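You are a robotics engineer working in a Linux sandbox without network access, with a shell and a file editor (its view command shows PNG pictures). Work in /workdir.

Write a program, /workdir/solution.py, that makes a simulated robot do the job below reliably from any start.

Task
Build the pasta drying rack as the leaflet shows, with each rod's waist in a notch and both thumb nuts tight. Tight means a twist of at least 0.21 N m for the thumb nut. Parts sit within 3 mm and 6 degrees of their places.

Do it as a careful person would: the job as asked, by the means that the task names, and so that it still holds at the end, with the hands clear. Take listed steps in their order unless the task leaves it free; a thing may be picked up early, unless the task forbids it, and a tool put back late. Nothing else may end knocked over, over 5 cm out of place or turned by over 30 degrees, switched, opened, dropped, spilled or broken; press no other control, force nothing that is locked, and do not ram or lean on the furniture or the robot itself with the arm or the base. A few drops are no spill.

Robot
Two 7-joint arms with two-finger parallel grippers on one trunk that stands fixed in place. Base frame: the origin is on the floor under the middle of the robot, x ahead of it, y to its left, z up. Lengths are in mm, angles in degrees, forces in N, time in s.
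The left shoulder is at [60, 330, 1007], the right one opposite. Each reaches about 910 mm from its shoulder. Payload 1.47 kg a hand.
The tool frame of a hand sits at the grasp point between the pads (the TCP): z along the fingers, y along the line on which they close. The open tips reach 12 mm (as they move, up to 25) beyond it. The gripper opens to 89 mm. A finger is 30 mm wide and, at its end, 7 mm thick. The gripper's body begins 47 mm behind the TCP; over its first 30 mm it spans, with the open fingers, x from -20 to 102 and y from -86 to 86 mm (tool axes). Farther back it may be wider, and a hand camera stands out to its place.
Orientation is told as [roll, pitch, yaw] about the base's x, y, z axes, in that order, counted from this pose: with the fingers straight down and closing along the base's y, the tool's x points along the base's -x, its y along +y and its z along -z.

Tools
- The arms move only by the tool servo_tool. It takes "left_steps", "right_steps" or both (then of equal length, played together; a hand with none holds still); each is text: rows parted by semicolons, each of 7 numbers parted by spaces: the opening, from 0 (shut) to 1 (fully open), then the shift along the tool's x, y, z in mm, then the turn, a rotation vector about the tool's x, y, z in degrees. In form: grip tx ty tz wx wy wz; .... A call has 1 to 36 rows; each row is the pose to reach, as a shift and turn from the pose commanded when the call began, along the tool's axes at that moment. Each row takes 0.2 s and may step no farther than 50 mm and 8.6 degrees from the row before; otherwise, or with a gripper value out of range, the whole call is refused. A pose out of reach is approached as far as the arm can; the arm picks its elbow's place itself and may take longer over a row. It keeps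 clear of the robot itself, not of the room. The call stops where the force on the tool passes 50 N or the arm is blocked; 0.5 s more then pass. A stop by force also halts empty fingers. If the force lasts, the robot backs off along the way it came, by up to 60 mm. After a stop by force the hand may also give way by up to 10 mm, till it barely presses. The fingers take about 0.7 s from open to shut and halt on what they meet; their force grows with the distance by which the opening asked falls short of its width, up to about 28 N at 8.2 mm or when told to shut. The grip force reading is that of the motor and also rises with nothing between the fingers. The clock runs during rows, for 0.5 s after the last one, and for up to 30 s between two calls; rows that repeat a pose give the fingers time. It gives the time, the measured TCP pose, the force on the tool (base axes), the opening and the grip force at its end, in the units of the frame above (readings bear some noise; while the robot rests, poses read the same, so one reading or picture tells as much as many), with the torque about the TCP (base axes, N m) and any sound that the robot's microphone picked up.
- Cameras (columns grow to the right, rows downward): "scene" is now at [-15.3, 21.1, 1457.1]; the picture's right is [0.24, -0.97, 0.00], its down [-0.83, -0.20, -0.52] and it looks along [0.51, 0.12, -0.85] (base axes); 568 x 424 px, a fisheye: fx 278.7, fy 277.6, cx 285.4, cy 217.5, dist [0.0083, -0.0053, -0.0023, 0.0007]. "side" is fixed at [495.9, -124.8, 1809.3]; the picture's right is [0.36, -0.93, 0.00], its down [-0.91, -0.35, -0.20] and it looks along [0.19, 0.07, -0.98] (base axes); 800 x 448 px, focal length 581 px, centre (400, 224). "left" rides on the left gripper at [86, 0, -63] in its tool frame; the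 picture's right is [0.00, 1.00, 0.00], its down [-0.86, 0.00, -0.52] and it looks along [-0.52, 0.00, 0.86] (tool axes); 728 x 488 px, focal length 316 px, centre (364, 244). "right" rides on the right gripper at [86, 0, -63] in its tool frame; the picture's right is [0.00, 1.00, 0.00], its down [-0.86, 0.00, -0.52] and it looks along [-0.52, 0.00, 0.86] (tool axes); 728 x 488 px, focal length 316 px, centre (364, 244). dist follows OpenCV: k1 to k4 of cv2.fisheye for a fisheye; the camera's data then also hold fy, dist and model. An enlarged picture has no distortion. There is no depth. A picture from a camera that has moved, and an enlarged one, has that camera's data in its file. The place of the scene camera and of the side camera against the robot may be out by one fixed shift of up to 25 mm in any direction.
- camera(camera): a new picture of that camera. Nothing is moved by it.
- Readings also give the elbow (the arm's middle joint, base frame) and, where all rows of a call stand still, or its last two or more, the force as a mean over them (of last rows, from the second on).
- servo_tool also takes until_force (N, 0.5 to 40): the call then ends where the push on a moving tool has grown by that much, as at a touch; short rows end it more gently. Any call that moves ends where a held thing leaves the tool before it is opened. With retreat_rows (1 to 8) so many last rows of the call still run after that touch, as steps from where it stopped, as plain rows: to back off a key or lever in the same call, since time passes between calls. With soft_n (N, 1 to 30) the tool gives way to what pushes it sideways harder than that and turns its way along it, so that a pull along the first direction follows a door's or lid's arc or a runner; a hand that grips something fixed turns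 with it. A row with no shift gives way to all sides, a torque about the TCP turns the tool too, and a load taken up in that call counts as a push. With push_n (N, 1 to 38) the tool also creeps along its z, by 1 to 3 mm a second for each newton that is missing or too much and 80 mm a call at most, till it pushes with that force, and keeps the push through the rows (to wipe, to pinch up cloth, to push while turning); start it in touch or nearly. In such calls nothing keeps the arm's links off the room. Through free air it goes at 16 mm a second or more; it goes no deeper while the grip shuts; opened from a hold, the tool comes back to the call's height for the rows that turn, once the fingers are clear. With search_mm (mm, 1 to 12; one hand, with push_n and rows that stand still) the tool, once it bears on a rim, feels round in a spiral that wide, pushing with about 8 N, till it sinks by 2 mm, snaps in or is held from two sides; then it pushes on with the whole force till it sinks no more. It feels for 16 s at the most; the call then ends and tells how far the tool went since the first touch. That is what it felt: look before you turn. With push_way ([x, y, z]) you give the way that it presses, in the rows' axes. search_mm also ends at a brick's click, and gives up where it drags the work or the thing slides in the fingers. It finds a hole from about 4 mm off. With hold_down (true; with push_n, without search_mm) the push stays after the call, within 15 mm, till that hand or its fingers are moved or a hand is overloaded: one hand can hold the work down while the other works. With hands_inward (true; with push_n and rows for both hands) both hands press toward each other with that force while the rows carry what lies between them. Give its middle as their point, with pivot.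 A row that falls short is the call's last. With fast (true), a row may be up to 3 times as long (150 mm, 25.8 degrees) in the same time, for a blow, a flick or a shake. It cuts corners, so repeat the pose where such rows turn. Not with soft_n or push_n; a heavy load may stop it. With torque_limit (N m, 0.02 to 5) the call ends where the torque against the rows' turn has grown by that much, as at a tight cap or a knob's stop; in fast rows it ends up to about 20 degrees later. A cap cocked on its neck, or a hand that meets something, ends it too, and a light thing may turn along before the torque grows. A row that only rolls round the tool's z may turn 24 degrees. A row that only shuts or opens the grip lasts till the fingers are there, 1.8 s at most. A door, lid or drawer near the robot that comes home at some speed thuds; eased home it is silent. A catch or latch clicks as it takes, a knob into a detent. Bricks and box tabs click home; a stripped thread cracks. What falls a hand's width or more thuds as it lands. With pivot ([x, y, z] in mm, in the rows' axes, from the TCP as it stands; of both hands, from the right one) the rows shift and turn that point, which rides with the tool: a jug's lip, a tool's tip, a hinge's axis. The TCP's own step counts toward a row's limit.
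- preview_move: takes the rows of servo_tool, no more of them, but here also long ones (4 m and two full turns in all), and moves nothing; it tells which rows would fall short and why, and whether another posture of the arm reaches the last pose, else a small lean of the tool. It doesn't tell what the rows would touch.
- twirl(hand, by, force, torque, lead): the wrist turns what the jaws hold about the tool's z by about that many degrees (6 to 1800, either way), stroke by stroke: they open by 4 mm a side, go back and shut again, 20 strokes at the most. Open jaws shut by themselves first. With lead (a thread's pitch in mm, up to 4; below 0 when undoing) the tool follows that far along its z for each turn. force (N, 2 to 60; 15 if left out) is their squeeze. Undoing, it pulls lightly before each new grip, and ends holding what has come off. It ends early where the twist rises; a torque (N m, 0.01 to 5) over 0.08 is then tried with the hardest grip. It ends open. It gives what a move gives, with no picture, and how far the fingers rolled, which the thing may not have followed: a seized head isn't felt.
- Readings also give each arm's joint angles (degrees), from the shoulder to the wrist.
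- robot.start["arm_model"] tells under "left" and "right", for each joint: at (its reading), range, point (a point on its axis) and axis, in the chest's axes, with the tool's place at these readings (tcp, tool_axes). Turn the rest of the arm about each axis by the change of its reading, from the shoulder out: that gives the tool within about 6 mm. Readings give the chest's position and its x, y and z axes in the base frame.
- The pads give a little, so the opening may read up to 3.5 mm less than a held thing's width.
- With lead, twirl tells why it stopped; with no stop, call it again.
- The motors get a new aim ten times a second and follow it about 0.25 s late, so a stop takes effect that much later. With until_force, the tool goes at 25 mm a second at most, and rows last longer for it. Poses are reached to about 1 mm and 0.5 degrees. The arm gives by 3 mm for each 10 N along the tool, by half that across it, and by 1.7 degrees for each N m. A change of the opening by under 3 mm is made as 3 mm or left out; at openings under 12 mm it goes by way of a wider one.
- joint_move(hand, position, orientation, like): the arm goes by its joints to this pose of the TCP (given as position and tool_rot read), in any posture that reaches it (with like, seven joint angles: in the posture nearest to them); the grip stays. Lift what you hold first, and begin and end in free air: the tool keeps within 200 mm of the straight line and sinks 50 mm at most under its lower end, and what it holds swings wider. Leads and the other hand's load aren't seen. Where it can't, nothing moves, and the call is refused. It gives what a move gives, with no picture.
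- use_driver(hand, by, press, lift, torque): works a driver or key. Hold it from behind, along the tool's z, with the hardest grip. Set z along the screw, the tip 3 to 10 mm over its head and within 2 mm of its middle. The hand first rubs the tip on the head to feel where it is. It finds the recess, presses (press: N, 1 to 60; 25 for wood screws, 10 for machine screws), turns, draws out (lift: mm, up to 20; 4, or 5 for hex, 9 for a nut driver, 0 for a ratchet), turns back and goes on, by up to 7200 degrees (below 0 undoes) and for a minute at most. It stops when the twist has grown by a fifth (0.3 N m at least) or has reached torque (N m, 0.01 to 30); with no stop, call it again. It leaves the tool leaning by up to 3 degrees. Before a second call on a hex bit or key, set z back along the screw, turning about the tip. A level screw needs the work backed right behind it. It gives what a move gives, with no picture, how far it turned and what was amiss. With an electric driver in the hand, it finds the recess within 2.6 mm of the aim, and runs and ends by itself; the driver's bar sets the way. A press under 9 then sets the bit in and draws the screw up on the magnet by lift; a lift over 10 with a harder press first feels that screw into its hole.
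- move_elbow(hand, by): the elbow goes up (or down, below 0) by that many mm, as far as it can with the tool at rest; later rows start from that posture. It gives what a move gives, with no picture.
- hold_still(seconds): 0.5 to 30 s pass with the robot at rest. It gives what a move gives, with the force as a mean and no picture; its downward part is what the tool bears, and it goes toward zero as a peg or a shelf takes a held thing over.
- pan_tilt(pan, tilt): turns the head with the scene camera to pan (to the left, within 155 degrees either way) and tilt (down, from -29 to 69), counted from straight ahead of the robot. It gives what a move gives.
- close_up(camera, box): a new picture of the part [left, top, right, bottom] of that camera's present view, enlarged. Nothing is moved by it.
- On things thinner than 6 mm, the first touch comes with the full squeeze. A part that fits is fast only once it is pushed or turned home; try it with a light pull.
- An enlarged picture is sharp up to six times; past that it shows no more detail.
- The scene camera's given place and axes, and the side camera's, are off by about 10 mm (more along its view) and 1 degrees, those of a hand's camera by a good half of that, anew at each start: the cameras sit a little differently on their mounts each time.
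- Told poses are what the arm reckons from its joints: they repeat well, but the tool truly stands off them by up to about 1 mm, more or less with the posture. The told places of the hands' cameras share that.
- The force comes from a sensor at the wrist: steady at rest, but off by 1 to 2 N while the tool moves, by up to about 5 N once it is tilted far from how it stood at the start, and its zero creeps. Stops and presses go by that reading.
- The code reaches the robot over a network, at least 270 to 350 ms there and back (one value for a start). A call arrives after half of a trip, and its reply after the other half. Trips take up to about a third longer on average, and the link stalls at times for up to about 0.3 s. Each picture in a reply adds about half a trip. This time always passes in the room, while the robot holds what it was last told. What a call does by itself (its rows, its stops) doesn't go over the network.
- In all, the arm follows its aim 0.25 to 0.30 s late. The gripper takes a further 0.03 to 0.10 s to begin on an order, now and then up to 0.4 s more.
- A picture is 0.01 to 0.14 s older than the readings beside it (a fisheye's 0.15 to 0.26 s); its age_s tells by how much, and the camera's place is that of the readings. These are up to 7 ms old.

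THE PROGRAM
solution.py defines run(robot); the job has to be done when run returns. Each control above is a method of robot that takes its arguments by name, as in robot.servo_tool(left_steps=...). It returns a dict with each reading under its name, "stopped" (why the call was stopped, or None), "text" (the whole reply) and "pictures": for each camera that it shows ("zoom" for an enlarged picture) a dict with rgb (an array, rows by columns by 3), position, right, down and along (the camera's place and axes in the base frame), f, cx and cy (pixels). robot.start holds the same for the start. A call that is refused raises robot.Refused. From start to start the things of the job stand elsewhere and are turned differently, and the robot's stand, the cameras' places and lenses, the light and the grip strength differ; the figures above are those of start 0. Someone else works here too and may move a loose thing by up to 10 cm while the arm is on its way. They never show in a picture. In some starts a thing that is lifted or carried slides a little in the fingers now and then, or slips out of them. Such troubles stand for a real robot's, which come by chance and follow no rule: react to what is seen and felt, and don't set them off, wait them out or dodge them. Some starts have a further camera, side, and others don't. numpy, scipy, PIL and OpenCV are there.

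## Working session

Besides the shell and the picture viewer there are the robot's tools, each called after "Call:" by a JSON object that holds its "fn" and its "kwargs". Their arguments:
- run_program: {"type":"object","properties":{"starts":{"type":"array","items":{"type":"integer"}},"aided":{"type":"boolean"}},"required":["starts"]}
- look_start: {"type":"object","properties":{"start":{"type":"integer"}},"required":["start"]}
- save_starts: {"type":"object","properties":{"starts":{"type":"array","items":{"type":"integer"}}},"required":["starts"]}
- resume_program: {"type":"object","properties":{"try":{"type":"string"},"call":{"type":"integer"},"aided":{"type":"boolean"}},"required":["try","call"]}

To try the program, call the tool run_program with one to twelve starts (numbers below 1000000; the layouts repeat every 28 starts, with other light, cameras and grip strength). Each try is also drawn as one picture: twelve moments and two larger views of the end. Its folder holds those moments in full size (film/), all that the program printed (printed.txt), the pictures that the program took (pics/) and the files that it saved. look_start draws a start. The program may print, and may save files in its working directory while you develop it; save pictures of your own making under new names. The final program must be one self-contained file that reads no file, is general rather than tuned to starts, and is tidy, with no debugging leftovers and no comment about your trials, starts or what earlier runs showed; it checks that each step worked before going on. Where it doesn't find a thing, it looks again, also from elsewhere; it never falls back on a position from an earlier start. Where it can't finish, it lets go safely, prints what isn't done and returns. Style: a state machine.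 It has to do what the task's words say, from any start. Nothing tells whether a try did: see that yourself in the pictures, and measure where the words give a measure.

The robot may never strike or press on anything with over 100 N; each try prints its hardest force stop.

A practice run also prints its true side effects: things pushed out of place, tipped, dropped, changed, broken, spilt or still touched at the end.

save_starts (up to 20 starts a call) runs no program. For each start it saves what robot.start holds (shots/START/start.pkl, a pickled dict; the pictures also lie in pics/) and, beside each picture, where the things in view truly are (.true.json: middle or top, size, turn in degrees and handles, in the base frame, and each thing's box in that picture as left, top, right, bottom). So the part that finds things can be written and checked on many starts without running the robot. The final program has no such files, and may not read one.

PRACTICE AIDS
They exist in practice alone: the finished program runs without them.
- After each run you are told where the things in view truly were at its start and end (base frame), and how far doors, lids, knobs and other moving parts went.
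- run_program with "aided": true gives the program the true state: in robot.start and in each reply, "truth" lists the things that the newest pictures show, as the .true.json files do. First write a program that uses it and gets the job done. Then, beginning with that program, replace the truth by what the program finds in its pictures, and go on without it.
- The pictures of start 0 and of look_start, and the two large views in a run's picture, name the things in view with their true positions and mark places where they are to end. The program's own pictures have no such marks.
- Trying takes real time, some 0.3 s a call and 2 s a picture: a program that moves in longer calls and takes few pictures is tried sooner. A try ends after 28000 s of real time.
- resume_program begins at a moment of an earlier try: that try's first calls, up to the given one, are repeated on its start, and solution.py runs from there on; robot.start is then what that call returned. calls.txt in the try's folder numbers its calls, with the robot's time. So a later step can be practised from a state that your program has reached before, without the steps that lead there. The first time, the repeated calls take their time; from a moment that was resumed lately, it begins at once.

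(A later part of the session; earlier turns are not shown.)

```bash
cd /workdir && cat src/a_geometry.py src/b_shapes.py
```

```text
"""Builds the pasta drying rack: posts, beam, rods, clamp rail and thumb nuts, in the leaflet's order.

The hands' cameras find the parts by fitting their known edges to the pictures. A planner picks a hand,
a grasp and a free path for each part, and sets a part down anew where no grasp leads to its place.
A state machine runs the steps, checks each one, and surveys the table again after any setback.
Lengths are in mm, angles in degrees, and poses are 4x4 matrices in the robot's base frame.
"""

from contextlib import suppress
from itertools import chain, islice, product

import cv2
import numpy as np
from scipy.spatial.transform import Rotation

X, Y, Z = np.eye(3)
SAME = np.eye(4)


class Setback(Exception):
    """A step did not work."""


# ================================================================ geometry

def length(vectors):
    return np.linalg.norm(vectors, axis=-1)


def dot(a, b):
    return np.sum(a * b, axis=-1)


def unit(vectors):
    return vectors / np.maximum(length(vectors), 1e-9)[..., None]


def across(vectors, axes):
    """The direction of each vector once its share along the axis is taken away."""
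    return unit(vectors - dot(vectors, axes)[..., None] * axes)


def angle_between(a, b):
    return np.degrees(np.arccos(np.clip(dot(unit(a), unit(b)), -1, 1)))


def bearing(vectors):
    return np.degrees(np.arctan2(vectors[..., 1], vectors[..., 0]))


def wrap(degrees, period=360.0):
    return (degrees + period / 2) % period - period / 2


def ramp(value, zero, one):
    return np.clip((value - zero) / (one - zero), 0, 1)


def shift(vectors):
    poses = np.tile(SAME, np.shape(vectors)[:-1] + (1, 1))
    poses[..., :3, 3] = vectors
    return poses


def spin(vectors):
    """The poses of rotation vectors."""
    poses = np.tile(SAME, np.shape(vectors)[:-1] + (1, 1))
    turns = Rotation.from_rotvec(np.reshape(vectors, (-1, 3)), degrees=True)
    poses[..., :3, :3] = turns.as_matrix().reshape(poses[..., :3, :3].shape)
    return poses


def turn(axis, degrees):
    return spin(np.multiply.outer(degrees, axis))


def rotation_vector(poses):
    return Rotation.from_matrix(poses[..., :3, :3]).as_rotvec(degrees=True)


def frame(x, z, origin=(0, 0, 0)):
    """The pose with this x axis, and with its z axis as near to the given one as can be."""
    x = unit(np.asarray(x, float))
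    z = across(np.asarray(z, float), x)
    pose = shift(origin)
    pose[:3, :3] = np.stack([x, np.cross(z, x), z], 1)
    return pose


def inverse(poses):
    return np.linalg.inv(poses)


def place(poses):
    return poses[..., :3, 3]


def axis(poses, index):
    return poses[..., :3, index]


def carry(pose, points):
    return points @ pose[:3, :3].T + pose[:3, 3]


def is_near(pose, other, distance, angle):
    error = inverse(pose) @ other
    return length(place(error)) < distance and length(rotation_vector(error)) < angle


def between(start, end, shares):
    """The poses at so much of the straight way from one pose to another."""
    change = inverse(start) @ end
    return start @ shift(shares * place(change)) @ spin(shares * rotation_vector(change))


class Boxes:
    """A set of boxes, by the poses of their middles and their half sizes."""

    FAR = 40.0

    def __init__(self, poses=(), halves=()):
        self.poses, self.halves = np.reshape(poses, (-1, 4, 4)), np.reshape(halves, (-1, 3))

    @staticmethod
    def spanning(*spans):
        """Boxes from their ranges along x, y and z."""
        spans = np.array(spans, float)
        return Boxes(shift(spans.mean(2)), np.abs(np.diff(spans)) / 2)

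    def __add__(self, other):
        return Boxes(np.concatenate([self.poses, other.poses]), np.concatenate([self.halves, other.halves]))

    def at(self, poses):
        """A copy of the set at each of the poses."""
        poses = np.reshape(poses, (-1, 1, 4, 4))
        return Boxes(poses @ self.poses, np.tile(self.halves, (len(poses), 1)))

    def grown(self, margin):
        return Boxes(self.poses, self.halves + margin)

    def corners(self):
        signs = np.array(list(product((-1, 1), repeat=3)))
        local = signs * self.halves[:, None]
        return np.einsum("nij,nkj->nki", self.poses[:, :3, :3], local) + place(self.poses)[:, None]

    def extents(self):
        return np.einsum("nij,nj->ni", np.abs(self.poses[:, :3, :3]), self.halves)

    def gaps(self, other):
        """Each box's gap to another set, by separating axes: below zero where they overlap, FAR at most."""
        apart = np.abs(place(self.poses)[:, None] - place(other.poses)) - self.extents()[:, None] - other.extents()
        i, j = np.nonzero(apart.max(2) < self.FAR)
        back = self.poses[i, :3, :3].transpose(0, 2, 1)
        r = back @ other.poses[j, :3, :3]
        t = np.einsum("nij,nj->ni", back, place(other.poses)[j] - place(self.poses)[i])
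        size, a, b = np.abs(r), self.halves[i], other.halves[j]
        one, two = [1, 2, 0], [2, 0, 1]
        own_faces = np.abs(t) - a - np.einsum("nij,nj->ni", size, b)
        other_faces = np.abs(np.einsum("nij,ni->nj", r, t)) - b - np.einsum("nij,ni->nj", size, a)
        edges = (np.abs(t[:, two, None] * r[:, one] - t[:, one, None] * r[:, two])
                 - a[:, one, None] * size[:, two] - a[:, two, None] * size[:, one]
                 - b[:, None, one] * size[:, :, two] - b[:, None, two] * size[:, :, one] - 1e-3)
        edges /= np.sqrt(np.maximum(1 - r ** 2, 1e-12))
        gaps = np.full(len(self.poses), self.FAR)
        np.minimum.at(gaps, i, np.hstack([own_faces, other_faces, edges.reshape(-1, 9), apart[i, j]]).max(1))
        return gaps

    def gap(self, other):
        return self.gaps(other).min()

    def hide(self, eye, points):
        """Which of the points these boxes hide from the eye."""
        turns = self.poses[:, :3, :3]
        start = np.einsum("nji,nj->ni", turns, eye - place(self.poses))[:, None]
        rays = (points - eye) @ turns
        rays[np.abs(rays) < 1e-6] = 1e-6
        first, second = (-self.halves[:, None] - start) / rays, (self.halves[:, None] - start) / rays
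        enter, leave = np.minimum(first, second).max(2), np.maximum(first, second).min(2)
        return ((enter < leave) & (leave > 0) & (enter < 1)).any(0)


# ================================================================ the shapes of things

TABLE_TOP = 740.0
STUD_OFFSET = 118.0     # from the rack's middle to a mortise, a stud or a hole
MORTISE_HALF = 11.55
MORTISE_DEPTH = 22.0
STUD_TIP = 142.5        # from the middle of a post's wood
NUT_RUN = 6.0           # how far a nut runs down its stud
NOTCHES = 27.0 * (np.arange(8) - 3.5)

# An edge is a set of samples. Each is a row of its point, its tangent, the normals of its two faces, and the radius
# of the surface there: none at a sharp edge, while a rounded one shows only as an outline.


def line_edge(start, end, normal_a, normal_b, radius=0.0, spacing=3.0):
    start, end = np.array(start, float), np.array(end, float)
    count = max(2, int(length(end - start) / spacing))
    points = start + np.outer((np.arange(count) + 0.5) / count, end - start)
    return np.hstack([points, np.tile(np.r_[unit(end - start), unit(normal_a), unit(normal_b), radius], (count, 1))])


def rectangle_edges(x_range, y_range, z, face=1, wall=1, trim=1.0, spacing=3.0):
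    """The rim of a level rectangle: face is -1 for an underside, wall is -1 for an opening."""
    (x0, x1), (y0, y1) = x_range, y_range
    edges = []
    for sign, x, y in ((-1, x0, y0), (1, x1, y1)):
        edges.append(line_edge((x0 + trim, y, z), (x1 - trim, y, z), face * Z, wall * sign * Y, 0, spacing))
        edges.append(line_edge((x, y0 + trim, z), (x, y1 - trim, z), face * Z, wall * sign * X, 0, spacing / 2))
    return edges


def spokes(along, count, phase=0.0):
    return turn(along, (np.arange(count) + phase) * 360 / count)[:, :3, :3] @ np.roll(along, 1)


def ring_edge(centre, facing, radius, wall=1.0, count=24):
    """The rim of a disc, or with wall below 0 of a hole. The nearer wall is to 0, the less it shows from behind."""
    out = spokes(facing, count)
    return np.hstack([centre + radius * out, np.cross(facing, out), np.tile(facing, (count, 1)),
                      wall * out + np.sqrt(1 - wall ** 2) * facing, np.zeros((count, 1))])


def cylinder_edges(along, span, radius, spacing=3.0, sides=36):
    return [line_edge(span[0] * along + radius * out, span[1] * along + radius * out, before, after, radius, spacing)
            for out, before, after in zip(*(spokes(along, sides, phase) for phase in (0, -0.5, 0.5)))]


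class Shape:
    """A kind of thing. Its x axis runs along it; the z axis of a nut, beam or rail points up in the rack."""

    def __init__(self, name, material, half, edges, extra=(), symmetries=(SAME,)):
        self.name, self.material, self.half = name, material, np.array(half, float)
        self.edges = np.vstack(edges)
        self.boxes = Boxes.spanning([(-h, h) for h in half], *extra)
        self.symmetries = np.reshape(symmetries, (-1, 4, 4))
        steps = [np.linspace(-0.6 * h, 0.6 * h, 3 + int(h / 10)) for h in half[:2]]
        self.core = np.array([(x, y, 0) for x, y in product(*steps)])


def base_shape():
    edges = rectangle_edges((-140, 140), (-75, 75), 14, trim=20, spacing=5)
    for x in (-STUD_OFFSET, STUD_OFFSET):
        edges += rectangle_edges((x - MORTISE_HALF, x + MORTISE_HALF), (-MORTISE_HALF, MORTISE_HALF), 14,
                                 wall=-1, trim=2, spacing=2)
    return Shape("base", "dark", (140, 75, 14), edges)


def board_shape(name, ridges, y_range, top):
    edges = rectangle_edges((-155, 155), (-130, 130), 6, trim=12, spacing=8)
    return Shape(name, "board", (155, 130, 6), edges, [((x - 5, x + 5), y_range, (6, top)) for x in ridges])


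def post_shape():
    edges = []
    for a, b in ((Y, Z), (Z, -Y), (-Y, -Z), (-Z, Y)):
        edges.append(line_edge(11 * (a + b) - 98 * X, 11 * (a + b) + 101 * X, a, b))
        edges.append(line_edge(11 * a - 9 * b + 102.5 * X, 11 * a + 9 * b + 102.5 * X, a, X, spacing=1.5))
        edges.append(line_edge(11 * a - 8 * b - 100.5 * X, 11 * a + 8 * b - 100.5 * X, a, a - X, spacing=2))
        edges.append(line_edge(9 * a - 8 * b - 102.5 * X, 9 * a + 8 * b - 102.5 * X, a - X, -X, spacing=2))
    stud = ((102.5, STUD_TIP), (-3, 3), (-3, 3))
    return Shape("post", "light", (102.5, 11, 11), edges, [stud], turn(X, np.arange(4) * 90))


def hole_edges(half_height):
    return [ring_edge(x * X + half_height * up, up, 3.7, -0.2) for x in (-STUD_OFFSET, STUD_OFFSET) for up in (Z, -Z)]


def beam_shape():
    edges = rectangle_edges((-133, 133), (-15, 15), -10, face=-1) + hole_edges(10)
    for start, end in zip(np.r_[-133, NOTCHES + 6.0], np.r_[NOTCHES - 6.0, 133]):
        edges += rectangle_edges((start, end), (-15, 15), 10, trim=1.5)
    return Shape("beam", "dark", (133, 15, 10), edges, symmetries=turn(Z, [0, 180]))


def rail_shape():
    edges = hole_edges(6)
    for face in (1, -1):
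        edges += rectangle_edges((-133, 133), (-13, 13), 6 * face, face)
    return Shape("rail", "dark", (133, 13, 6), edges, symmetries=turn(Z, [[0], [180]]) @ turn(X, [0, 180]))


def rod_shape():
    """Its outline darkens toward the rim, and so shows a little thinner than it is."""
    edges = cylinder_edges(X, (-15, 15), 3.7)
    for way in (X, -X):
        edges += cylinder_edges(way, (19, 117), 5.7, spacing=4)
        edges += [ring_edge(120 * way, way, 5.0), ring_edge(18 * way, -way, 6.0)]
    return Shape("rod", "light", (120, 6, 6), edges,
                 symmetries=turn(Z, [[0], [180]]) @ turn(X, np.arange(-40, 41, 10)))


def nut_shape():
    """The origin is the middle of the knurl; the collar is below it."""
    edges = cylinder_edges(Z, (-5, 5), 13.7, spacing=1.5)
    edges += [ring_edge(5.4 * Z, Z, 13.3, count=48), ring_edge(-5.4 * Z, -Z, 13.3, count=48),
              ring_edge(-9.8 * Z, -Z, 7.8, 0.6), ring_edge(6 * Z, Z, 3.1, -0.2), ring_edge(-10 * Z, -Z, 3.1, -0.2)]
    collar = ((-8, 8), (-8, 8), (-10, -6))
    return Shape("nut", "brass", (14, 14, 6), edges, [collar], turn(Z, np.arange(24) * 15))


BASE, POST, BEAM, RAIL, ROD, NUT = base_shape(), post_shape(), beam_shape(), rail_shape(), rod_shape(), nut_shape()
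STUD_END = Shape("stud", "steel", (0.5, 2, 2), [ring_edge(0 * X, X, 2.1, count=32)])
FRAME_BOARD = board_shape("frame board", (-75, 55), (-82, 125), 14)
ROD_BOARD = board_shape("rod board", (-85, 85), (-129, 129), 22)


class Thing:
    def __init__(self, shape, pose):
        self.shape, self.pose = shape, pose

    def boxes(self):
        return self.shape.boxes.at(self.pose)


def boxes_of(things):
    return sum((thing.boxes() for thing in things), Boxes())


# ================================================================ the gripper's shape

FULL_OPENING = 88.7
FINGER_HALF = 16.0
CAMERA_MOUNT = shift((86, 0, -63)) @ frame(Y, (-0.5173, 0, 0.8558))


def fingertip(opening):
    """How far the fingertips reach beyond the TCP."""
    return np.sqrt(55.0 ** 2 - (opening / 2 - 8.9) ** 2) - 30.0


def finger_boxes(opening):
    y, z = opening / 2, fingertip(opening)
    pieces = ((FINGER_HALF, 0, 7, 38, 0), (9, 7, 14, 40, 15), (19, 3, 30, 75, 39))
    return Boxes.spanning(*[((-half, half), (side * (y + inner), side * (y + outer)), (z - back, z - front))
                            for half, inner, outer, back, front in pieces for side in (-1, 1)])


def body_boxes(opening):
    links = max(opening / 2 + 42, 60)
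    return Boxes.spanning(((-20, 20), (-links, links), (-100, -47)),
                          ((-40, 40), (-45, 45), (-170, -80)),
                          ((-58, -40), (-18, 18), (-130, -80)),
                          ((-47, 47), (-47, 47), (-250, -170)))


CAMERA_BOX = Boxes.spanning(((40, 104), (-25, 25), (-115, -45)))


def open_fingers_shape():
    """The outline of the open fingers as their camera sees it, in the tool frame."""
    lines = (((16.4, -51.1, -6.9), (16.6, -50.88, 5.98)), ((8.54, -57.96, -24.41), (8.65, -57.75, -4.56)),
             ((15.99, -50.39, 8.97), (15.49, -46.57, 9.46)), ((9.86, -44.38, 9.86), (-10.3, -44.33, 9.73)),
             ((-14.09, -44.32, 5.53), (-14.09, -44.29, -24.3)))
    edges = []
    for line, side in product(lines, (1, -1)):
        start, end = np.array(line) * (1, side, 1)
        eye = across(place(CAMERA_MOUNT) - start, unit(end - start))
        out = side * np.cross(eye, unit(end - start))
        edges.append(line_edge(start, end, out + eye, out - eye, 0.01, length(end - start) / 12))
    return Shape("fingers", "black", (16, 58, 12), edges)


OPEN_FINGERS = open_fingers_shape()
```

```bash
cd /workdir && cat src/c_vision.py
```

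```text
# ================================================================ vision

def sample(image, pixels, smooth=cv2.INTER_LINEAR):
    pixels = pixels.astype(np.float32)
    return cv2.remap(image, pixels[..., 0], pixels[..., 1], smooth, borderMode=cv2.BORDER_REPLICATE)


def table_colour(pictures):
    """The colour that a camera gives the grey table top, which serves as its white."""
    pixels = np.vstack([picture["rgb"][:300:4, ::4].reshape(-1, 3) for picture in pictures]).astype(float)
    level = pixels.mean(1)
    return np.median(pixels[(level > np.percentile(level, 55)) & (np.ptp(pixels, axis=1) < 0.3 * level)], 0)


class View:
    """A picture, the pose that it was taken from, and the material that each pixel shows."""

    def __init__(self, picture, pose, white, in_the_way=Boxes()):
        self.pose, self.in_the_way = pose, in_the_way
        self.focal, self.centre = picture["f"], np.array([picture["cx"], picture["cy"]]) - 0.5
        self.image = cv2.GaussianBlur(picture["rgb"].astype(np.float32), (0, 0), 0.7)
        shade = (self.image / white).astype(np.float32)
        red, green, blue = np.moveaxis(np.log(shade + 0.04), 2, 0)
        level, warmth = shade.mean(2), red - blue
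        hue = (green - blue) / np.maximum(warmth, 1e-3)
        grey = ramp(np.abs(warmth), 0.14, 0.07)
        self.materials = {
            "dark": ramp(warmth, 0.1, 0.22) * ramp(hue, 0.47, 0.37),
            "light": ramp(warmth, 0.15, 0.3) * ramp(hue, 0.35, 0.45) * ramp(hue, 0.72, 0.62),
            "brass": ramp(warmth, 0.12, 0.25) * ramp(hue, 0.44, 0.56),
            "board": ramp(warmth, -0.06, -0.14) * ramp(warmth, -0.7, -0.5),
            "table": grey * ramp(level, 0.3, 0.45),
            "steel": ramp(np.abs(warmth), 0.3, 0.15) * ramp(level, 0.45, 0.7),
            "black": ramp(level, 0.62, 0.48) * ramp(warmth, 0.45, 0.25),
        }

    def resembles(self, material):
        """How much each pixel may be of a material. Light wood looks dark in the shade, and brass mirrors things."""
        doubles = {"light": ["dark"], "brass": ["dark", "black"]}.get(material, [])
        return np.max([self.materials[material]] + [0.5 * self.materials[double] for double in doubles], 0)

    def local(self, points):
        return (points - place(self.pose)) @ self.pose[:3, :3]

    def project(self, points):
        local = self.local(points)
        return self.centre + self.focal * local[..., :2] / np.maximum(local[..., 2:], 1.0)

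    def within(self, points):
        pixels = self.project(points)
        return (self.local(points)[..., 2] > 10) & np.all((pixels > 3) & (pixels < 2 * self.size() - 3), axis=-1)

    def size(self):
        return np.array(self.image.shape[1::-1]) / 2

    def sees(self, points, others):
        seen = self.within(points)
        seen[seen] = ~(self.in_the_way + others.grown(-0.8)).hide(place(self.pose), points[seen])
        return seen

    def covered(self, boxes):
        """The pixels that some boxes cover."""
        mask = np.zeros(self.image.shape[:2], np.float32)
        for corners in boxes.corners():
            if (self.local(corners)[:, 2] > 5).all():
                cv2.fillConvexPoly(mask, cv2.convexHull(self.project(corners).round().astype(np.int32)), 1.0)
        return mask


class EdgeEvidence:
    """For each sample of a thing's edges that a view can see: the picture's edges near it, and how well they suit."""

    def __init__(self, view, shape, pose, others, reach):
        points = carry(pose, shape.edges[:, :3])
        tangent, face_a, face_b = (shape.edges[:, i:i + 3] @ pose[:3, :3].T for i in (3, 6, 9))
        eye = place(view.pose) - points
        front_a, front_b = dot(eye, face_a) > 0, dot(eye, face_b) > 0
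        outline = front_a != front_b
        shown = outline | (front_a & (shape.edges[:, 12] == 0))
        shown[shown] = view.sees(points[shown], others)
        self.count = int(shown.sum())
        if not self.count:
            return
        self.points, tangent, face_a, face_b, outline, front_a = (
            column[shown] for column in (points, tangent, face_a, face_b, outline, front_a))
        self.crosswise = (np.abs(shape.edges[shown, 3]) < 0.5) & (shape is not NUT)

        # The normal in the picture points off the thing at an outline, and off the upper face at an inner edge.
        a_first = (face_a[:, 2] >= face_b[:, 2])[:, None]
        inner = across(np.where(a_first, face_b, face_a), np.where(a_first, face_a, face_b))
        outward = np.where(outline[:, None], face_a + face_b, inner)
        self.pixels = view.project(self.points)
        normal = unit(view.project(self.points + 0.1 * tangent) - self.pixels) @ ((0, 1), (-1, 0))
        normal *= np.sign(dot(view.project(self.points + 0.1 * outward) - self.pixels, normal))[:, None]

        # A round surface moves with its axis, so its apparent thickness tells nothing of its distance.
        self.points -= shape.edges[shown, 12:] * unit(face_a + face_b)
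        local = view.local(self.points)
        slope = np.c_[normal, -dot(normal, local[:, :2]) / local[:, 2]] * view.focal / local[:, 2:]
        self.slopes = slope @ view.pose[:3, :3].T

        self.reach = float(np.clip(reach * view.focal / np.median(local[:, 2]), 2.5, 40))
        steps = np.arange(-self.reach - 3, self.reach + 3.1, 0.5)
        profile = self.pixels[:, None] + steps[:, None] * normal[:, None]
        colour = sample(view.image, profile, cv2.INTER_CUBIC)
        material = sample(view.resembles(shape.material), profile)
        change = length(colour[:, 2:] - colour[:, :-2])
        before, here, after = change[:, 3:-5], change[:, 4:-4], change[:, 5:-3]
        self.offsets = steps[5:-5] + 0.25 * (after - before) / np.maximum(2 * here - before - after, 1e-3)
        brighter = colour[:, 1:-9].sum(2) > colour[:, 9:-1].sum(2)
        sense = np.where(outline[:, None], 1 - 0.6 * material[:, 9:-1], np.where(brighter, 1.0, 0.4))
        peak = (here > before) & (here >= after)
        self.strengths = peak * here ** 2 / (here ** 2 + 10.0 ** 2) * (0.05 + 0.95 * material[:, 1:-9]) * sense

    def slopes_in(self, basis):
        """How many pixels each sample moves for each mm and degree along and about the axes of basis."""
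        turning = np.radians(np.cross(self.points - place(basis), self.slopes))
        return np.hstack([self.slopes @ basis[:3, :3], turning @ basis[:3, :3]])

    def pull(self, moved, spread):
        """Where the edges near each sample draw it once it has moved so far, and how surely."""
        weights = self.strengths * np.exp(-0.5 * ((self.offsets - moved[:, None]) / spread) ** 2)
        total = weights.sum(1)
        return dot(weights, self.offsets) / (total + 1e-9), total / (total + 0.15)

    def support(self):
        return self.pull(np.zeros(self.count), 0.9)[1]


def settle(evidence, slopes, freedom, so_far):
    """The step of the unknowns that best lays the samples on edges, trusting nearer edges more and more."""
    stiffness = np.diag(1 / np.array(freedom, float) ** 2)
    share = min(1.0, 10 * len(freedom) / max(sum(e.count for e in evidence), 1))
    step = np.zeros(len(freedom))
    for narrowed in np.linspace(0, 1, 8):
        matrix, vector = stiffness.copy(), -stiffness @ so_far
        for e, slope in zip(evidence, slopes):
            spread = (e.reach / 2) ** (1 - narrowed) * 0.6 ** narrowed
            aim, sureness = e.pull(slope @ step, spread)
            weighted = slope.T * sureness * share / min(spread, 2.0) ** 2
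            matrix += weighted @ slope
            vector += weighted @ aim
        step = np.linalg.solve(matrix, vector)
    return step


def nudge(basis, amounts):
    """The move of so much shift and turn along and about the axes of basis."""
    return basis @ shift(amounts[:3]) @ spin(amounts[3:]) @ inverse(basis)


def fit(views, things, freedom, others=Boxes(), reach=8.0, basis=None):
    """The move that lays the things' edges, all together, on those in the views.

    freedom tells how far the move may go along and about the axes of basis, reach how far off an edge may be.
    """
    basis = shift(np.mean([place(thing.pose) for thing in things], 0)) if basis is None else basis
    total = np.zeros(6)
    for radius in (reach, reach / 3, 0, 0):
        move = nudge(basis, total)
        evidence = [EdgeEvidence(view, thing.shape, move @ thing.pose,
                                 others + boxes_of(t for t in things if t is not thing).at(move), radius)
                    for view in views for thing in things]
        evidence = [e for e in evidence if e.count]
        total += settle(evidence, [e.slopes_in(basis) for e in evidence], freedom, total)
    return nudge(basis, total)


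def likeness(views, thing, others=Boxes()):
    """How well the views show the thing at its pose, from 0 to 1, by its edges and its material."""
    support, cover = [], []
    core = carry(thing.pose, thing.shape.core)
    for view in views:
        evidence = EdgeEvidence(view, thing.shape, thing.pose, others, 0)
        if evidence.count:
            support += list(evidence.support())
        seen = core[view.sees(core, others)]
        if len(seen):
            cover += list(sample(view.resembles(thing.shape.material), view.project(seen)[None])[0])
    if len(support) < 12:
        return 0.0
    return float(np.mean(support) / 0.85 * (ramp(np.mean(cover), 0.1, 0.6) if cover else 1))


def agreement(view, thing, others):
    """Ranks poses of one thing. Its cross edges add up, so that a pose gains nothing by hiding them."""
    evidence = EdgeEvidence(view, thing.shape, thing.pose, others, 0)
    if evidence.count < 12 or evidence.crosswise.all():
        return 0.0
    return evidence.support()[~evidence.crosswise].mean() + evidence.support()[evidence.crosswise].sum() / 80


def camera_mount(pictures, white):
    """Where a camera truly sits on its hand, from the outline of the open fingers: what is dark in every picture."""
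    view = View(dict(pictures[0], rgb=np.max([picture["rgb"] for picture in pictures], 0)), CAMERA_MOUNT, white)
    black = cv2.GaussianBlur(view.materials["black"], (0, 0), 3)
    points, out = OPEN_FINGERS.edges[::2, :3], unit(OPEN_FINGERS.edges[::2, 6:9] + OPEN_FINGERS.edges[::2, 9:12])
    offsets = np.array(list(product(np.arange(-18, 18.1, 1.5), repeat=3)))[:, None]
    inside, outside = (sample(black, view.project(points + way * out + offsets)).mean(1) for way in (-1.5, 1.5))
    fingers = Thing(OPEN_FINGERS, shift(offsets[np.argmax(inside - outside), 0]))
    for reach in (3.0, 1.0):
        fingers.pose = fit([view], [fingers], (10, 10, 10, 1, 1, 1), reach=reach, basis=CAMERA_MOUNT) @ fingers.pose
    evidence = EdgeEvidence(view, OPEN_FINGERS, fingers.pose, Boxes(), 0)
    if evidence.support().mean() < 0.5:
        raise Setback("a camera does not show its fingers clearly")
    return inverse(fingers.pose) @ CAMERA_MOUNT


class Chart:
    """The table as seen from straight above, put together from several views."""

    CELL = 2.0
    POINTS = np.stack(np.meshgrid(np.arange(420, 1000, CELL), np.arange(-1000, 650, CELL), [0.0], indexing="ij"),
                      -1)[:, :, 0]

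    def __init__(self, views):
        self.views = views

    def layer(self, material, height, known=Boxes()):
        """How much each cell at that height looks like the material, and whether any view shows the cell."""
        points = self.POINTS + height * Z
        total, weight = np.zeros(points.shape[:2], np.float32), np.zeros(points.shape[:2], np.float32)
        for view in self.views:
            pixels = view.project(points)
            hidden = view.covered(view.in_the_way + known)
            hidden[-60:] = 1
            shown = view.within(points) * (1 - sample(hidden, pixels)) * unit(place(view.pose) - points)[..., 2] ** 4
            total += shown * sample(view.materials[material], pixels)
            weight += shown
        return total / np.maximum(weight, 1e-6), weight > 1e-3

    def candidates(self, shape, height, known, region, count):
        """The level poses, best first, at which the shape's material fills its outline and ends there."""
        value, shown = self.layer(shape.material, height, known)
        value = np.where(shown, value, 0.3).astype(np.float32)
        span = int((np.hypot(*shape.half[:2]) + 12) / self.CELL)
        grid = np.stack(np.meshgrid(*[np.arange(-span, span + 1) * self.CELL] * 2, indexing="ij"), -1)
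        best, best_yaw = np.full(value.shape, -1, np.float32), np.zeros(value.shape)
        for yaw in [0] if shape is NUT else np.arange(-90, 90, 3.0 if shape.half[1] < 50 else 5.0):
            along, aside = np.moveaxis(np.abs(grid @ turn(Z, yaw)[:2, :2]) - shape.half[:2], 2, 0)
            beyond = length(grid) - 13 if shape is NUT else np.maximum(along, aside)
            inside, around = ramp(beyond, 1, -1), ramp(beyond, 2, 4) * ramp(beyond, 11, 9)
            score = cv2.filter2D(value, -1, (inside / inside.sum() - 0.8 * around / around.sum()).astype(np.float32))
            best_yaw[score > best] = yaw
            best = np.maximum(best, score)
        peaks = np.argwhere((best == cv2.dilate(best, np.ones((9, 9)))) & (best > 0.3) & region)
        poses = []
        for i, j in sorted(peaks, key=lambda cell: -best[tuple(cell)]):
            pose = shift(self.POINTS[i, j] + height * Z) @ turn(Z, best_yaw[i, j])
            if not any((np.abs(place(inverse(other) @ pose)[:2]) < shape.half[:2] + 2).all() for other in poses):
                poses.append(pose)
        return poses[:count]


def levelled(pose, limit):
    """The pose with its axes set truly level and upright, if they are that near to it; else None."""
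    nearest = np.argmax(np.abs(pose[2, :3]))
    up = axis(pose, nearest) * np.sign(pose[2, nearest])
    tilt = angle_between(up, Z)
    if tilt > limit:
        return None
    return nudge(shift(place(pose)), np.r_[0, 0, 0, unit(np.cross(up, Z)) * tilt]) @ pose


def tidied(shape, pose):
    """The same pose of a round thing, turned about its own axis so that its y axis is level."""
    if shape is ROD:
        return frame(axis(pose, 0), Z if abs(pose[2, 0]) < 0.99 else X, place(pose))
    if shape is NUT:
        up = axis(pose, 2)
        return frame(across(Z if abs(up[2]) < 0.999 else X, up), up, place(pose))
    return pose


def locate(views, thing, others, reach=10.0):
    """Fits a thing at rest to the views, level if it nearly is, and tells how well it shows."""
    tilt = 15 if thing.shape is NUT else 4
    pose = fit(views, [thing], (reach, reach, reach, tilt, tilt, tilt), others, reach) @ thing.pose
    thing.pose = tidied(thing.shape, pose)
    level = levelled(thing.pose, 8.0 if thing.shape is NUT else 1.5)
    if level is not None:
        thing.pose = level
        thing.pose = tidied(thing.shape, fit(views, [thing], (2, 2, 2, .001, .001, 2), others, 1.5) @ level)
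    return likeness(views, thing, others)


def relocate(views, thing, others):
    """Fits a thing whose height and slant are known, and tells how well it shows near where it was."""
    move = fit(views, [thing], (6, 6, .5, .2, .2, 3), others, 6)
    before, thing.pose = thing.pose, tidied(thing.shape, move @ thing.pose)
    return likeness(views, thing, others) * (length(place(thing.pose) - place(before)) < 12)


def stud_contrast(views, pose):
    """How much the line on which a post at this pose has its stud stands out from both its sides."""
    points = carry(pose, np.array([[(x, y, 0) for y in (-6, -1.5, 0, 1.5, 6)] for x in range(110, 140, 3)]))
    contrasts = [0.0]
    for view in views:
        if view.sees(points.reshape(-1, 3), Boxes()).all():
            colours = sample(view.image, view.project(points))
            from_sides = np.minimum(length(colours - colours[:, :1]), length(colours - colours[:, -1:]))
            contrasts.append(np.median(from_sides.max(1)))
    return sum(contrasts) / len(contrasts)


def locate_nut(views, nut, others):
    """Fits a nut in each way that it may lie, keeps the best and tells how well that shows."""
    nut.pose = shift(place(nut.pose))
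    middle = fit(views, [nut], (10, 10, 6, .001, .001, .001), others, 10) @ nut.pose
    ways = [SAME, turn(Y, 180)] + [turn(Z, yaw) @ turn(Y, tilt) for tilt in (35, 90, 145) for yaw in range(0, 360, 60)]
    trials = [Thing(NUT, middle @ way) for way in ways]
    scores = [locate(views, trial, others, 6.0) for trial in trials]
    nut.pose = trials[np.argmax(scores)].pose
    return max(scores)
```

```bash
cd /workdir && cat src/d_world.py
```

```text
# ================================================================ what is known of the table and the rack

SURE = 0.5      # the likeness from which a thing counts as seen
BERTH, BERTH_SLACK = 602.0, 10.0    # how far ahead the base may stand for an upright hand to reach the studs
ORDER = (POST, BEAM, ROD, RAIL, NUT)
FURNITURE = Boxes.spanning(((470, 1300), (-1100, 800), (0, TABLE_TOP)),        # the table
                           ((935, 1300), (-1100, 800), (TABLE_TOP, 1000)),     # the leaflet at its back
                           ((-200, 150), (-450, 450), (0, 950)),               # the robot's trunk
                           ((-120, 80), (-110, 110), (950, 1560)))             # its head


class Slot:
    """A place in the rack. Its side, or notch, counts along the base toward the robot's left."""

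    def __init__(self, shape, offset=0.0):
        self.shape, self.offset, self.thing, self.tight = shape, offset, None, False

    def __str__(self):
        if self.shape is ROD:
            return f"rod {int(np.argmin(np.abs(NOTCHES - self.offset))) + 1}"
        return {-1: "right ", 0: "", 1: "left "}[np.sign(self.offset)] + self.shape.name

    def done(self):
        return self.thing is not None and (self.tight or self.shape is not NUT)


class World:
    def __init__(self):
        self.base, self.boards, self.loose = None, [], []
        self.slots = ([Slot(POST, STUD_OFFSET), Slot(POST, -STUD_OFFSET), Slot(BEAM)]
                      + [Slot(ROD, offset) for offset in NOTCHES]
                      + [Slot(RAIL), Slot(NUT, -STUD_OFFSET), Slot(NUT, STUD_OFFSET)])
        self.outline = self.room = None

    def built(self, *shapes):
        return [slot.thing for slot in self.slots if slot.thing and (not shapes or slot.shape in shapes)]

    def rack(self):
        return [self.base] + self.built() if self.base else []

    def things(self):
        return self.rack() + self.boards + self.loose

    def others(self, *but):
        return boxes_of(thing for thing in self.things() if thing not in but)

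    def obstacles(self, *but):
        return FURNITURE + self.others(*but)

    def open_slots(self):
        """The slots of the leaflet's step that is due."""
        left = [slot for slot in self.slots if not slot.done()]
        return [slot for slot in left if slot.shape is left[0].shape]

    def missing(self, shape):
        """How many parts of a shape are neither in the rack nor known to lie somewhere."""
        wanted = sum(slot.shape is shape for slot in self.slots)
        return wanted - sum(thing.shape is shape for thing in self.things())

    def stud_tip(self, offset):
        post = next(slot.thing for slot in self.slots if slot.shape is POST and slot.offset == offset)
        return carry(post.pose, STUD_TIP * X)

    def seat(self, slot):
        """Where a slot's part belongs, going by the parts that bear it."""
        if slot.shape is POST:
            return self.base.pose @ frame(Z, X, (slot.offset, 0, BASE.half[2] - MORTISE_DEPTH + POST.half[0]))
        if slot.shape is ROD:
            return self.built(BEAM)[0].pose @ frame(Y, Z, (slot.offset, 0, 5))
        left, right = self.stud_tip(STUD_OFFSET), self.stud_tip(-STUD_OFFSET)
        middle = (left + right) / 2 if slot.shape is not NUT else self.stud_tip(slot.offset)
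        below_tips = {BEAM: 30.0, RAIL: 14.0, NUT: -2.0}[slot.shape]
        return frame((left - right) * (1, 1, 0), Z, middle - below_tips * Z)

    def sits(self, slot, pose):
        """Whether a part at this pose is in its seat, or a nut anywhere on its stud."""
        seat = self.seat(slot)
        off = place(pose) - place(seat)
        if slot.shape is NUT:
            return length(off[:2]) < 2.8 and -4.5 < off[2] < 3 + NUT_RUN
        slant = abs(wrap(angle_between(axis(pose, 0), axis(seat, 0)), 180))
        return length(off[:2]) < 2.8 and -4.5 < off[2] < 3 and slant < 4

    def put_in(self, slot, thing):
        self.loose.remove(thing)
        slot.thing = thing

    def bearers(self, slot):
        """The parts that show where a slot is."""
        return {POST: [self.base], BEAM: self.built(POST), NUT: self.built(RAIL)}.get(slot.shape, self.built(BEAM))

    def marks(self, slot):
        """The spots to look at for a slot: its mortise, its notch or its studs, each as a few points round it."""
        if slot.shape is POST:
            middles = [carry(self.base.pose, np.array([slot.offset, 0, BASE.half[2]]))]
        elif slot.shape is ROD:
            middles = [place(self.seat(slot)) + 5 * Z]
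        else:
            offsets = [slot.offset] if slot.shape is NUT else [-STUD_OFFSET, STUD_OFFSET]
            middles = [self.stud_tip(offset) - (40 if slot.shape is BEAM else 8) * Z for offset in offsets]
        square = np.array(list(product((-12, 0, 12), (-12, 0, 12), [1])))
        return [middle + square @ self.base.pose[:3, :3].T for middle in middles]

    def is_berthed(self):
        return self.base.pose[0, 3] < BERTH + BERTH_SLACK

    def ground(self, points):
        """The height of the table or the board under each point."""
        boxes = boxes_of(self.boards)
        local = np.einsum("nji,nmj->nmi", boxes.poses[:, :3, :3], points - place(boxes.poses)[:, None])
        under = (np.abs(local[..., :2]) < boxes.halves[:, None, :2]).all(2)
        return np.max(under * (place(boxes.poses) + boxes.halves)[:, 2:], 0, initial=TABLE_TOP)

    def rack_zone(self):
        """The room that the base needs to come to its berth, and the hands need round it."""
        x, y, _ = place(self.base.pose)
        zone = Boxes.spanning(((-145, 145), (-80, 80), (-14, 200))).at(self.base.pose)
        if not self.is_berthed():
            zone += Boxes.spanning(((BERTH - 90, x + 90), (y - 160, y + 160), (TABLE_TOP, TABLE_TOP + 60)))
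        return zone

    def move_rack(self, move):
        for thing in self.rack():
            thing.pose = move @ thing.pose

    def place_rack(self, views, bearers, reach):
        """Takes the rack's pose from views of some of its parts. What stands on the base may also sway a little."""
        height = 1.5 if len(views) > 1 else 0.1
        frame_parts, top = [self.base] + self.built(POST, BEAM, RAIL), self.built(BEAM, RAIL)
        freedom = (reach, reach, height, .01, .01, reach / (12 if top else 4))
        self.move_rack(fit(views, frame_parts, freedom, self.others(*frame_parts), reach))
        if top:
            sway = fit(views, top, (2, 2, 1, .1, .1, .5), self.others(*top), 3)
            for thing in self.built():
                thing.pose = sway @ thing.pose
        for post in self.built(POST):
            if not top:
                foot = shift(carry(post.pose, -POST.half[0] * X))
                post.pose = fit(views, [post], (.4, .4, 1, .7, .7, 2), self.others(post), 3, foot) @ post.pose
            end = Thing(STUD_END, post.pose @ shift(STUD_TIP * X))
            post.pose = fit(views, [end], (.6, .6, .2, .001, .001, .001), self.others(post), 1.5) @ post.pose
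        if min(likeness(views, thing, self.others(thing)) for thing in bearers) < SURE * 0.8:
            raise Setback(f"the {bearers[0].shape.name} is not where it was seen")

    # ---- reading a survey

    def read_table(self, chart):
        """The outline of the table top."""
        grey, _ = chart.layer("table", TABLE_TOP)
        grey = cv2.morphologyEx((grey > 0.6).astype(np.uint8), cv2.MORPH_OPEN, np.ones((5, 5)))
        count, labels, stats, _ = cv2.connectedComponentsWithStats(grey)
        patches = [label for label in range(1, count) if stats[label, cv2.CC_STAT_AREA] > 4000]
        if not patches:
            raise Setback("the table is not in view")
        self.outline = np.zeros_like(grey)
        cv2.fillConvexPoly(self.outline, cv2.convexHull(cv2.findNonZero(np.isin(labels, patches).astype(np.uint8))), 1)

    def read_room(self, chart):
        """How far each spot of the table is from its edge and from things that are no part of the job."""
        grey, shown = chart.layer("table", TABLE_TOP, self.others().grown(8))
        foreign = cv2.morphologyEx(((grey < 0.3) & shown).astype(np.uint8), cv2.MORPH_OPEN, np.ones((11, 11)))
        free = np.pad((self.outline > foreign).astype(np.uint8), 1)
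        self.room = cv2.distanceTransform(free, cv2.DIST_L2, 5)[1:-1, 1:-1] * Chart.CELL

    def room_at(self, points):
        cells = (points[..., :2] - Chart.POINTS[0, 0, :2]) / Chart.CELL
        return sample(self.room, cells.reshape(1, -1, 2)[..., ::-1]).reshape(points.shape[:-1])

    def find(self, chart, shape, count, heights):
        """Up to so many things of a shape that the chart shows and that are not yet known."""
        region = (cv2.dilate(self.outline, np.ones((15, 15))) if shape is NUT else self.outline) > 0
        found = []
        for height in heights:
            if len(found) == count:
                break
            known, trials = self.others() + boxes_of(found), []
            in_the_way = self.others(self.base, *self.boards) + boxes_of(found)
            for pose in chart.candidates(shape, height, in_the_way, region, count + 3):
                if shape is POST:
                    pose = max((pose, pose @ turn(Z, 180)), key=lambda p: stud_contrast(chart.views, p))
                ways = turn(X, [0, 90, 180, 270]) if shape is BEAM else [SAME]
                for way in ways:
                    thing = Thing(shape, pose @ way)
                    trials.append(((locate_nut if shape is NUT else locate)(chart.views, thing, known), thing))
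            for score, thing in sorted(trials, key=lambda trial: -trial[0]):
                apart = thing.boxes().gap(FURNITURE + self.others(*self.boards) + boxes_of(found)) > -5
                if score > SURE and apart and len(found) < count:
                    found.append(thing)
        return found

    def read_rack(self, chart):
        """Finds the base, and keeps of the rack what is still in its place on it."""
        views, before = chart.views, self.base
        if before:
            self.move_rack(fit(views, self.rack(), (10, 10, .5, .01, .01, 3), reach=10))
        if not before or likeness(views, before, self.others(before)) < SURE:
            self.base = None
            found = self.find(chart, BASE, 1, [TABLE_TOP + 2 * BASE.half[2] - 4])
            self.base = before
            if not found:
                return False
            pose = found[0].pose @ turn(Z, 0 if found[0].pose[1, 0] > 0 else 180)
            self.base = before or Thing(BASE, pose)
            self.move_rack(pose @ inverse(self.base.pose))
        for slot in reversed(self.slots):
            pinned = slot.tight or any(ORDER.index(thing.shape) > ORDER.index(slot.shape) for thing in self.built())
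            if slot.thing and not pinned and not self.holds(slot, views):
                slot.thing = None
        return True

    def read_seats(self, views):
        """A part that is due and lies nowhere else may have dropped into its seat."""
        for slot in self.open_slots():
            if not slot.thing and self.missing(slot.shape):
                slot.thing = Thing(slot.shape, self.seat(slot))
                if not self.holds(slot, views, SURE * 1.3):
                    slot.thing = None

    def holds(self, slot, views, sure=SURE * 0.7):
        """Whether the views show a slot's part in its seat. Its pose is taken from them if so."""
        trial = Thing(slot.shape, slot.thing.pose)
        others = self.others(slot.thing)
        trial.pose = tidied(trial.shape, fit(views, [trial], (3, 3, 3, 2, 2, 2), others, 4) @ trial.pose)
        if likeness(views, trial, others) < sure or not self.sits(slot, trial.pose):
            return False
        slot.thing.pose = trial.pose
        return True

    def read(self, views):
        """Takes stock of the rack, the boards and all loose parts. Tells whether it has found them all."""
        chart, former = Chart(views), self.boards
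        if self.outline is None:
            self.read_table(chart)
        self.boards, self.loose = [], []
        if not self.read_rack(chart):
            self.boards = former
            return False
        heights = [TABLE_TOP + above for above in (32, 12)] + [place(t.pose)[2] + 18 for t in self.built(BEAM)]
        for shape in (BEAM, RAIL, POST, ROD):
            self.loose += self.find(chart, shape, self.missing(shape), heights)
        self.read_boards(chart, former)
        self.loose += self.find(chart, NUT, self.missing(NUT), [TABLE_TOP + 18] + heights)
        self.read_seats(views)
        self.read_room(chart)
        return not any(map(self.missing, ORDER))

    def read_boards(self, chart, former):
        boards = self.find(chart, FRAME_BOARD, 2, [TABLE_TOP + 8])
        marks = [t for t in former if t.shape is ROD_BOARD] or [t for t in self.loose if t.shape is ROD]
        for board in boards:
            board.pose = frame(axis(board.pose, 0) * (1, 1, 0), Z, place(board.pose) * (1, 1, 0) + (TABLE_TOP + 6) * Z)
            if marks and np.median([length(place(mark.pose) - place(board.pose)) for mark in marks]) < 200:
                board.shape = ROD_BOARD
        self.boards = boards + [old for old in former if all(old.shape is not new.shape for new in boards)]
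```

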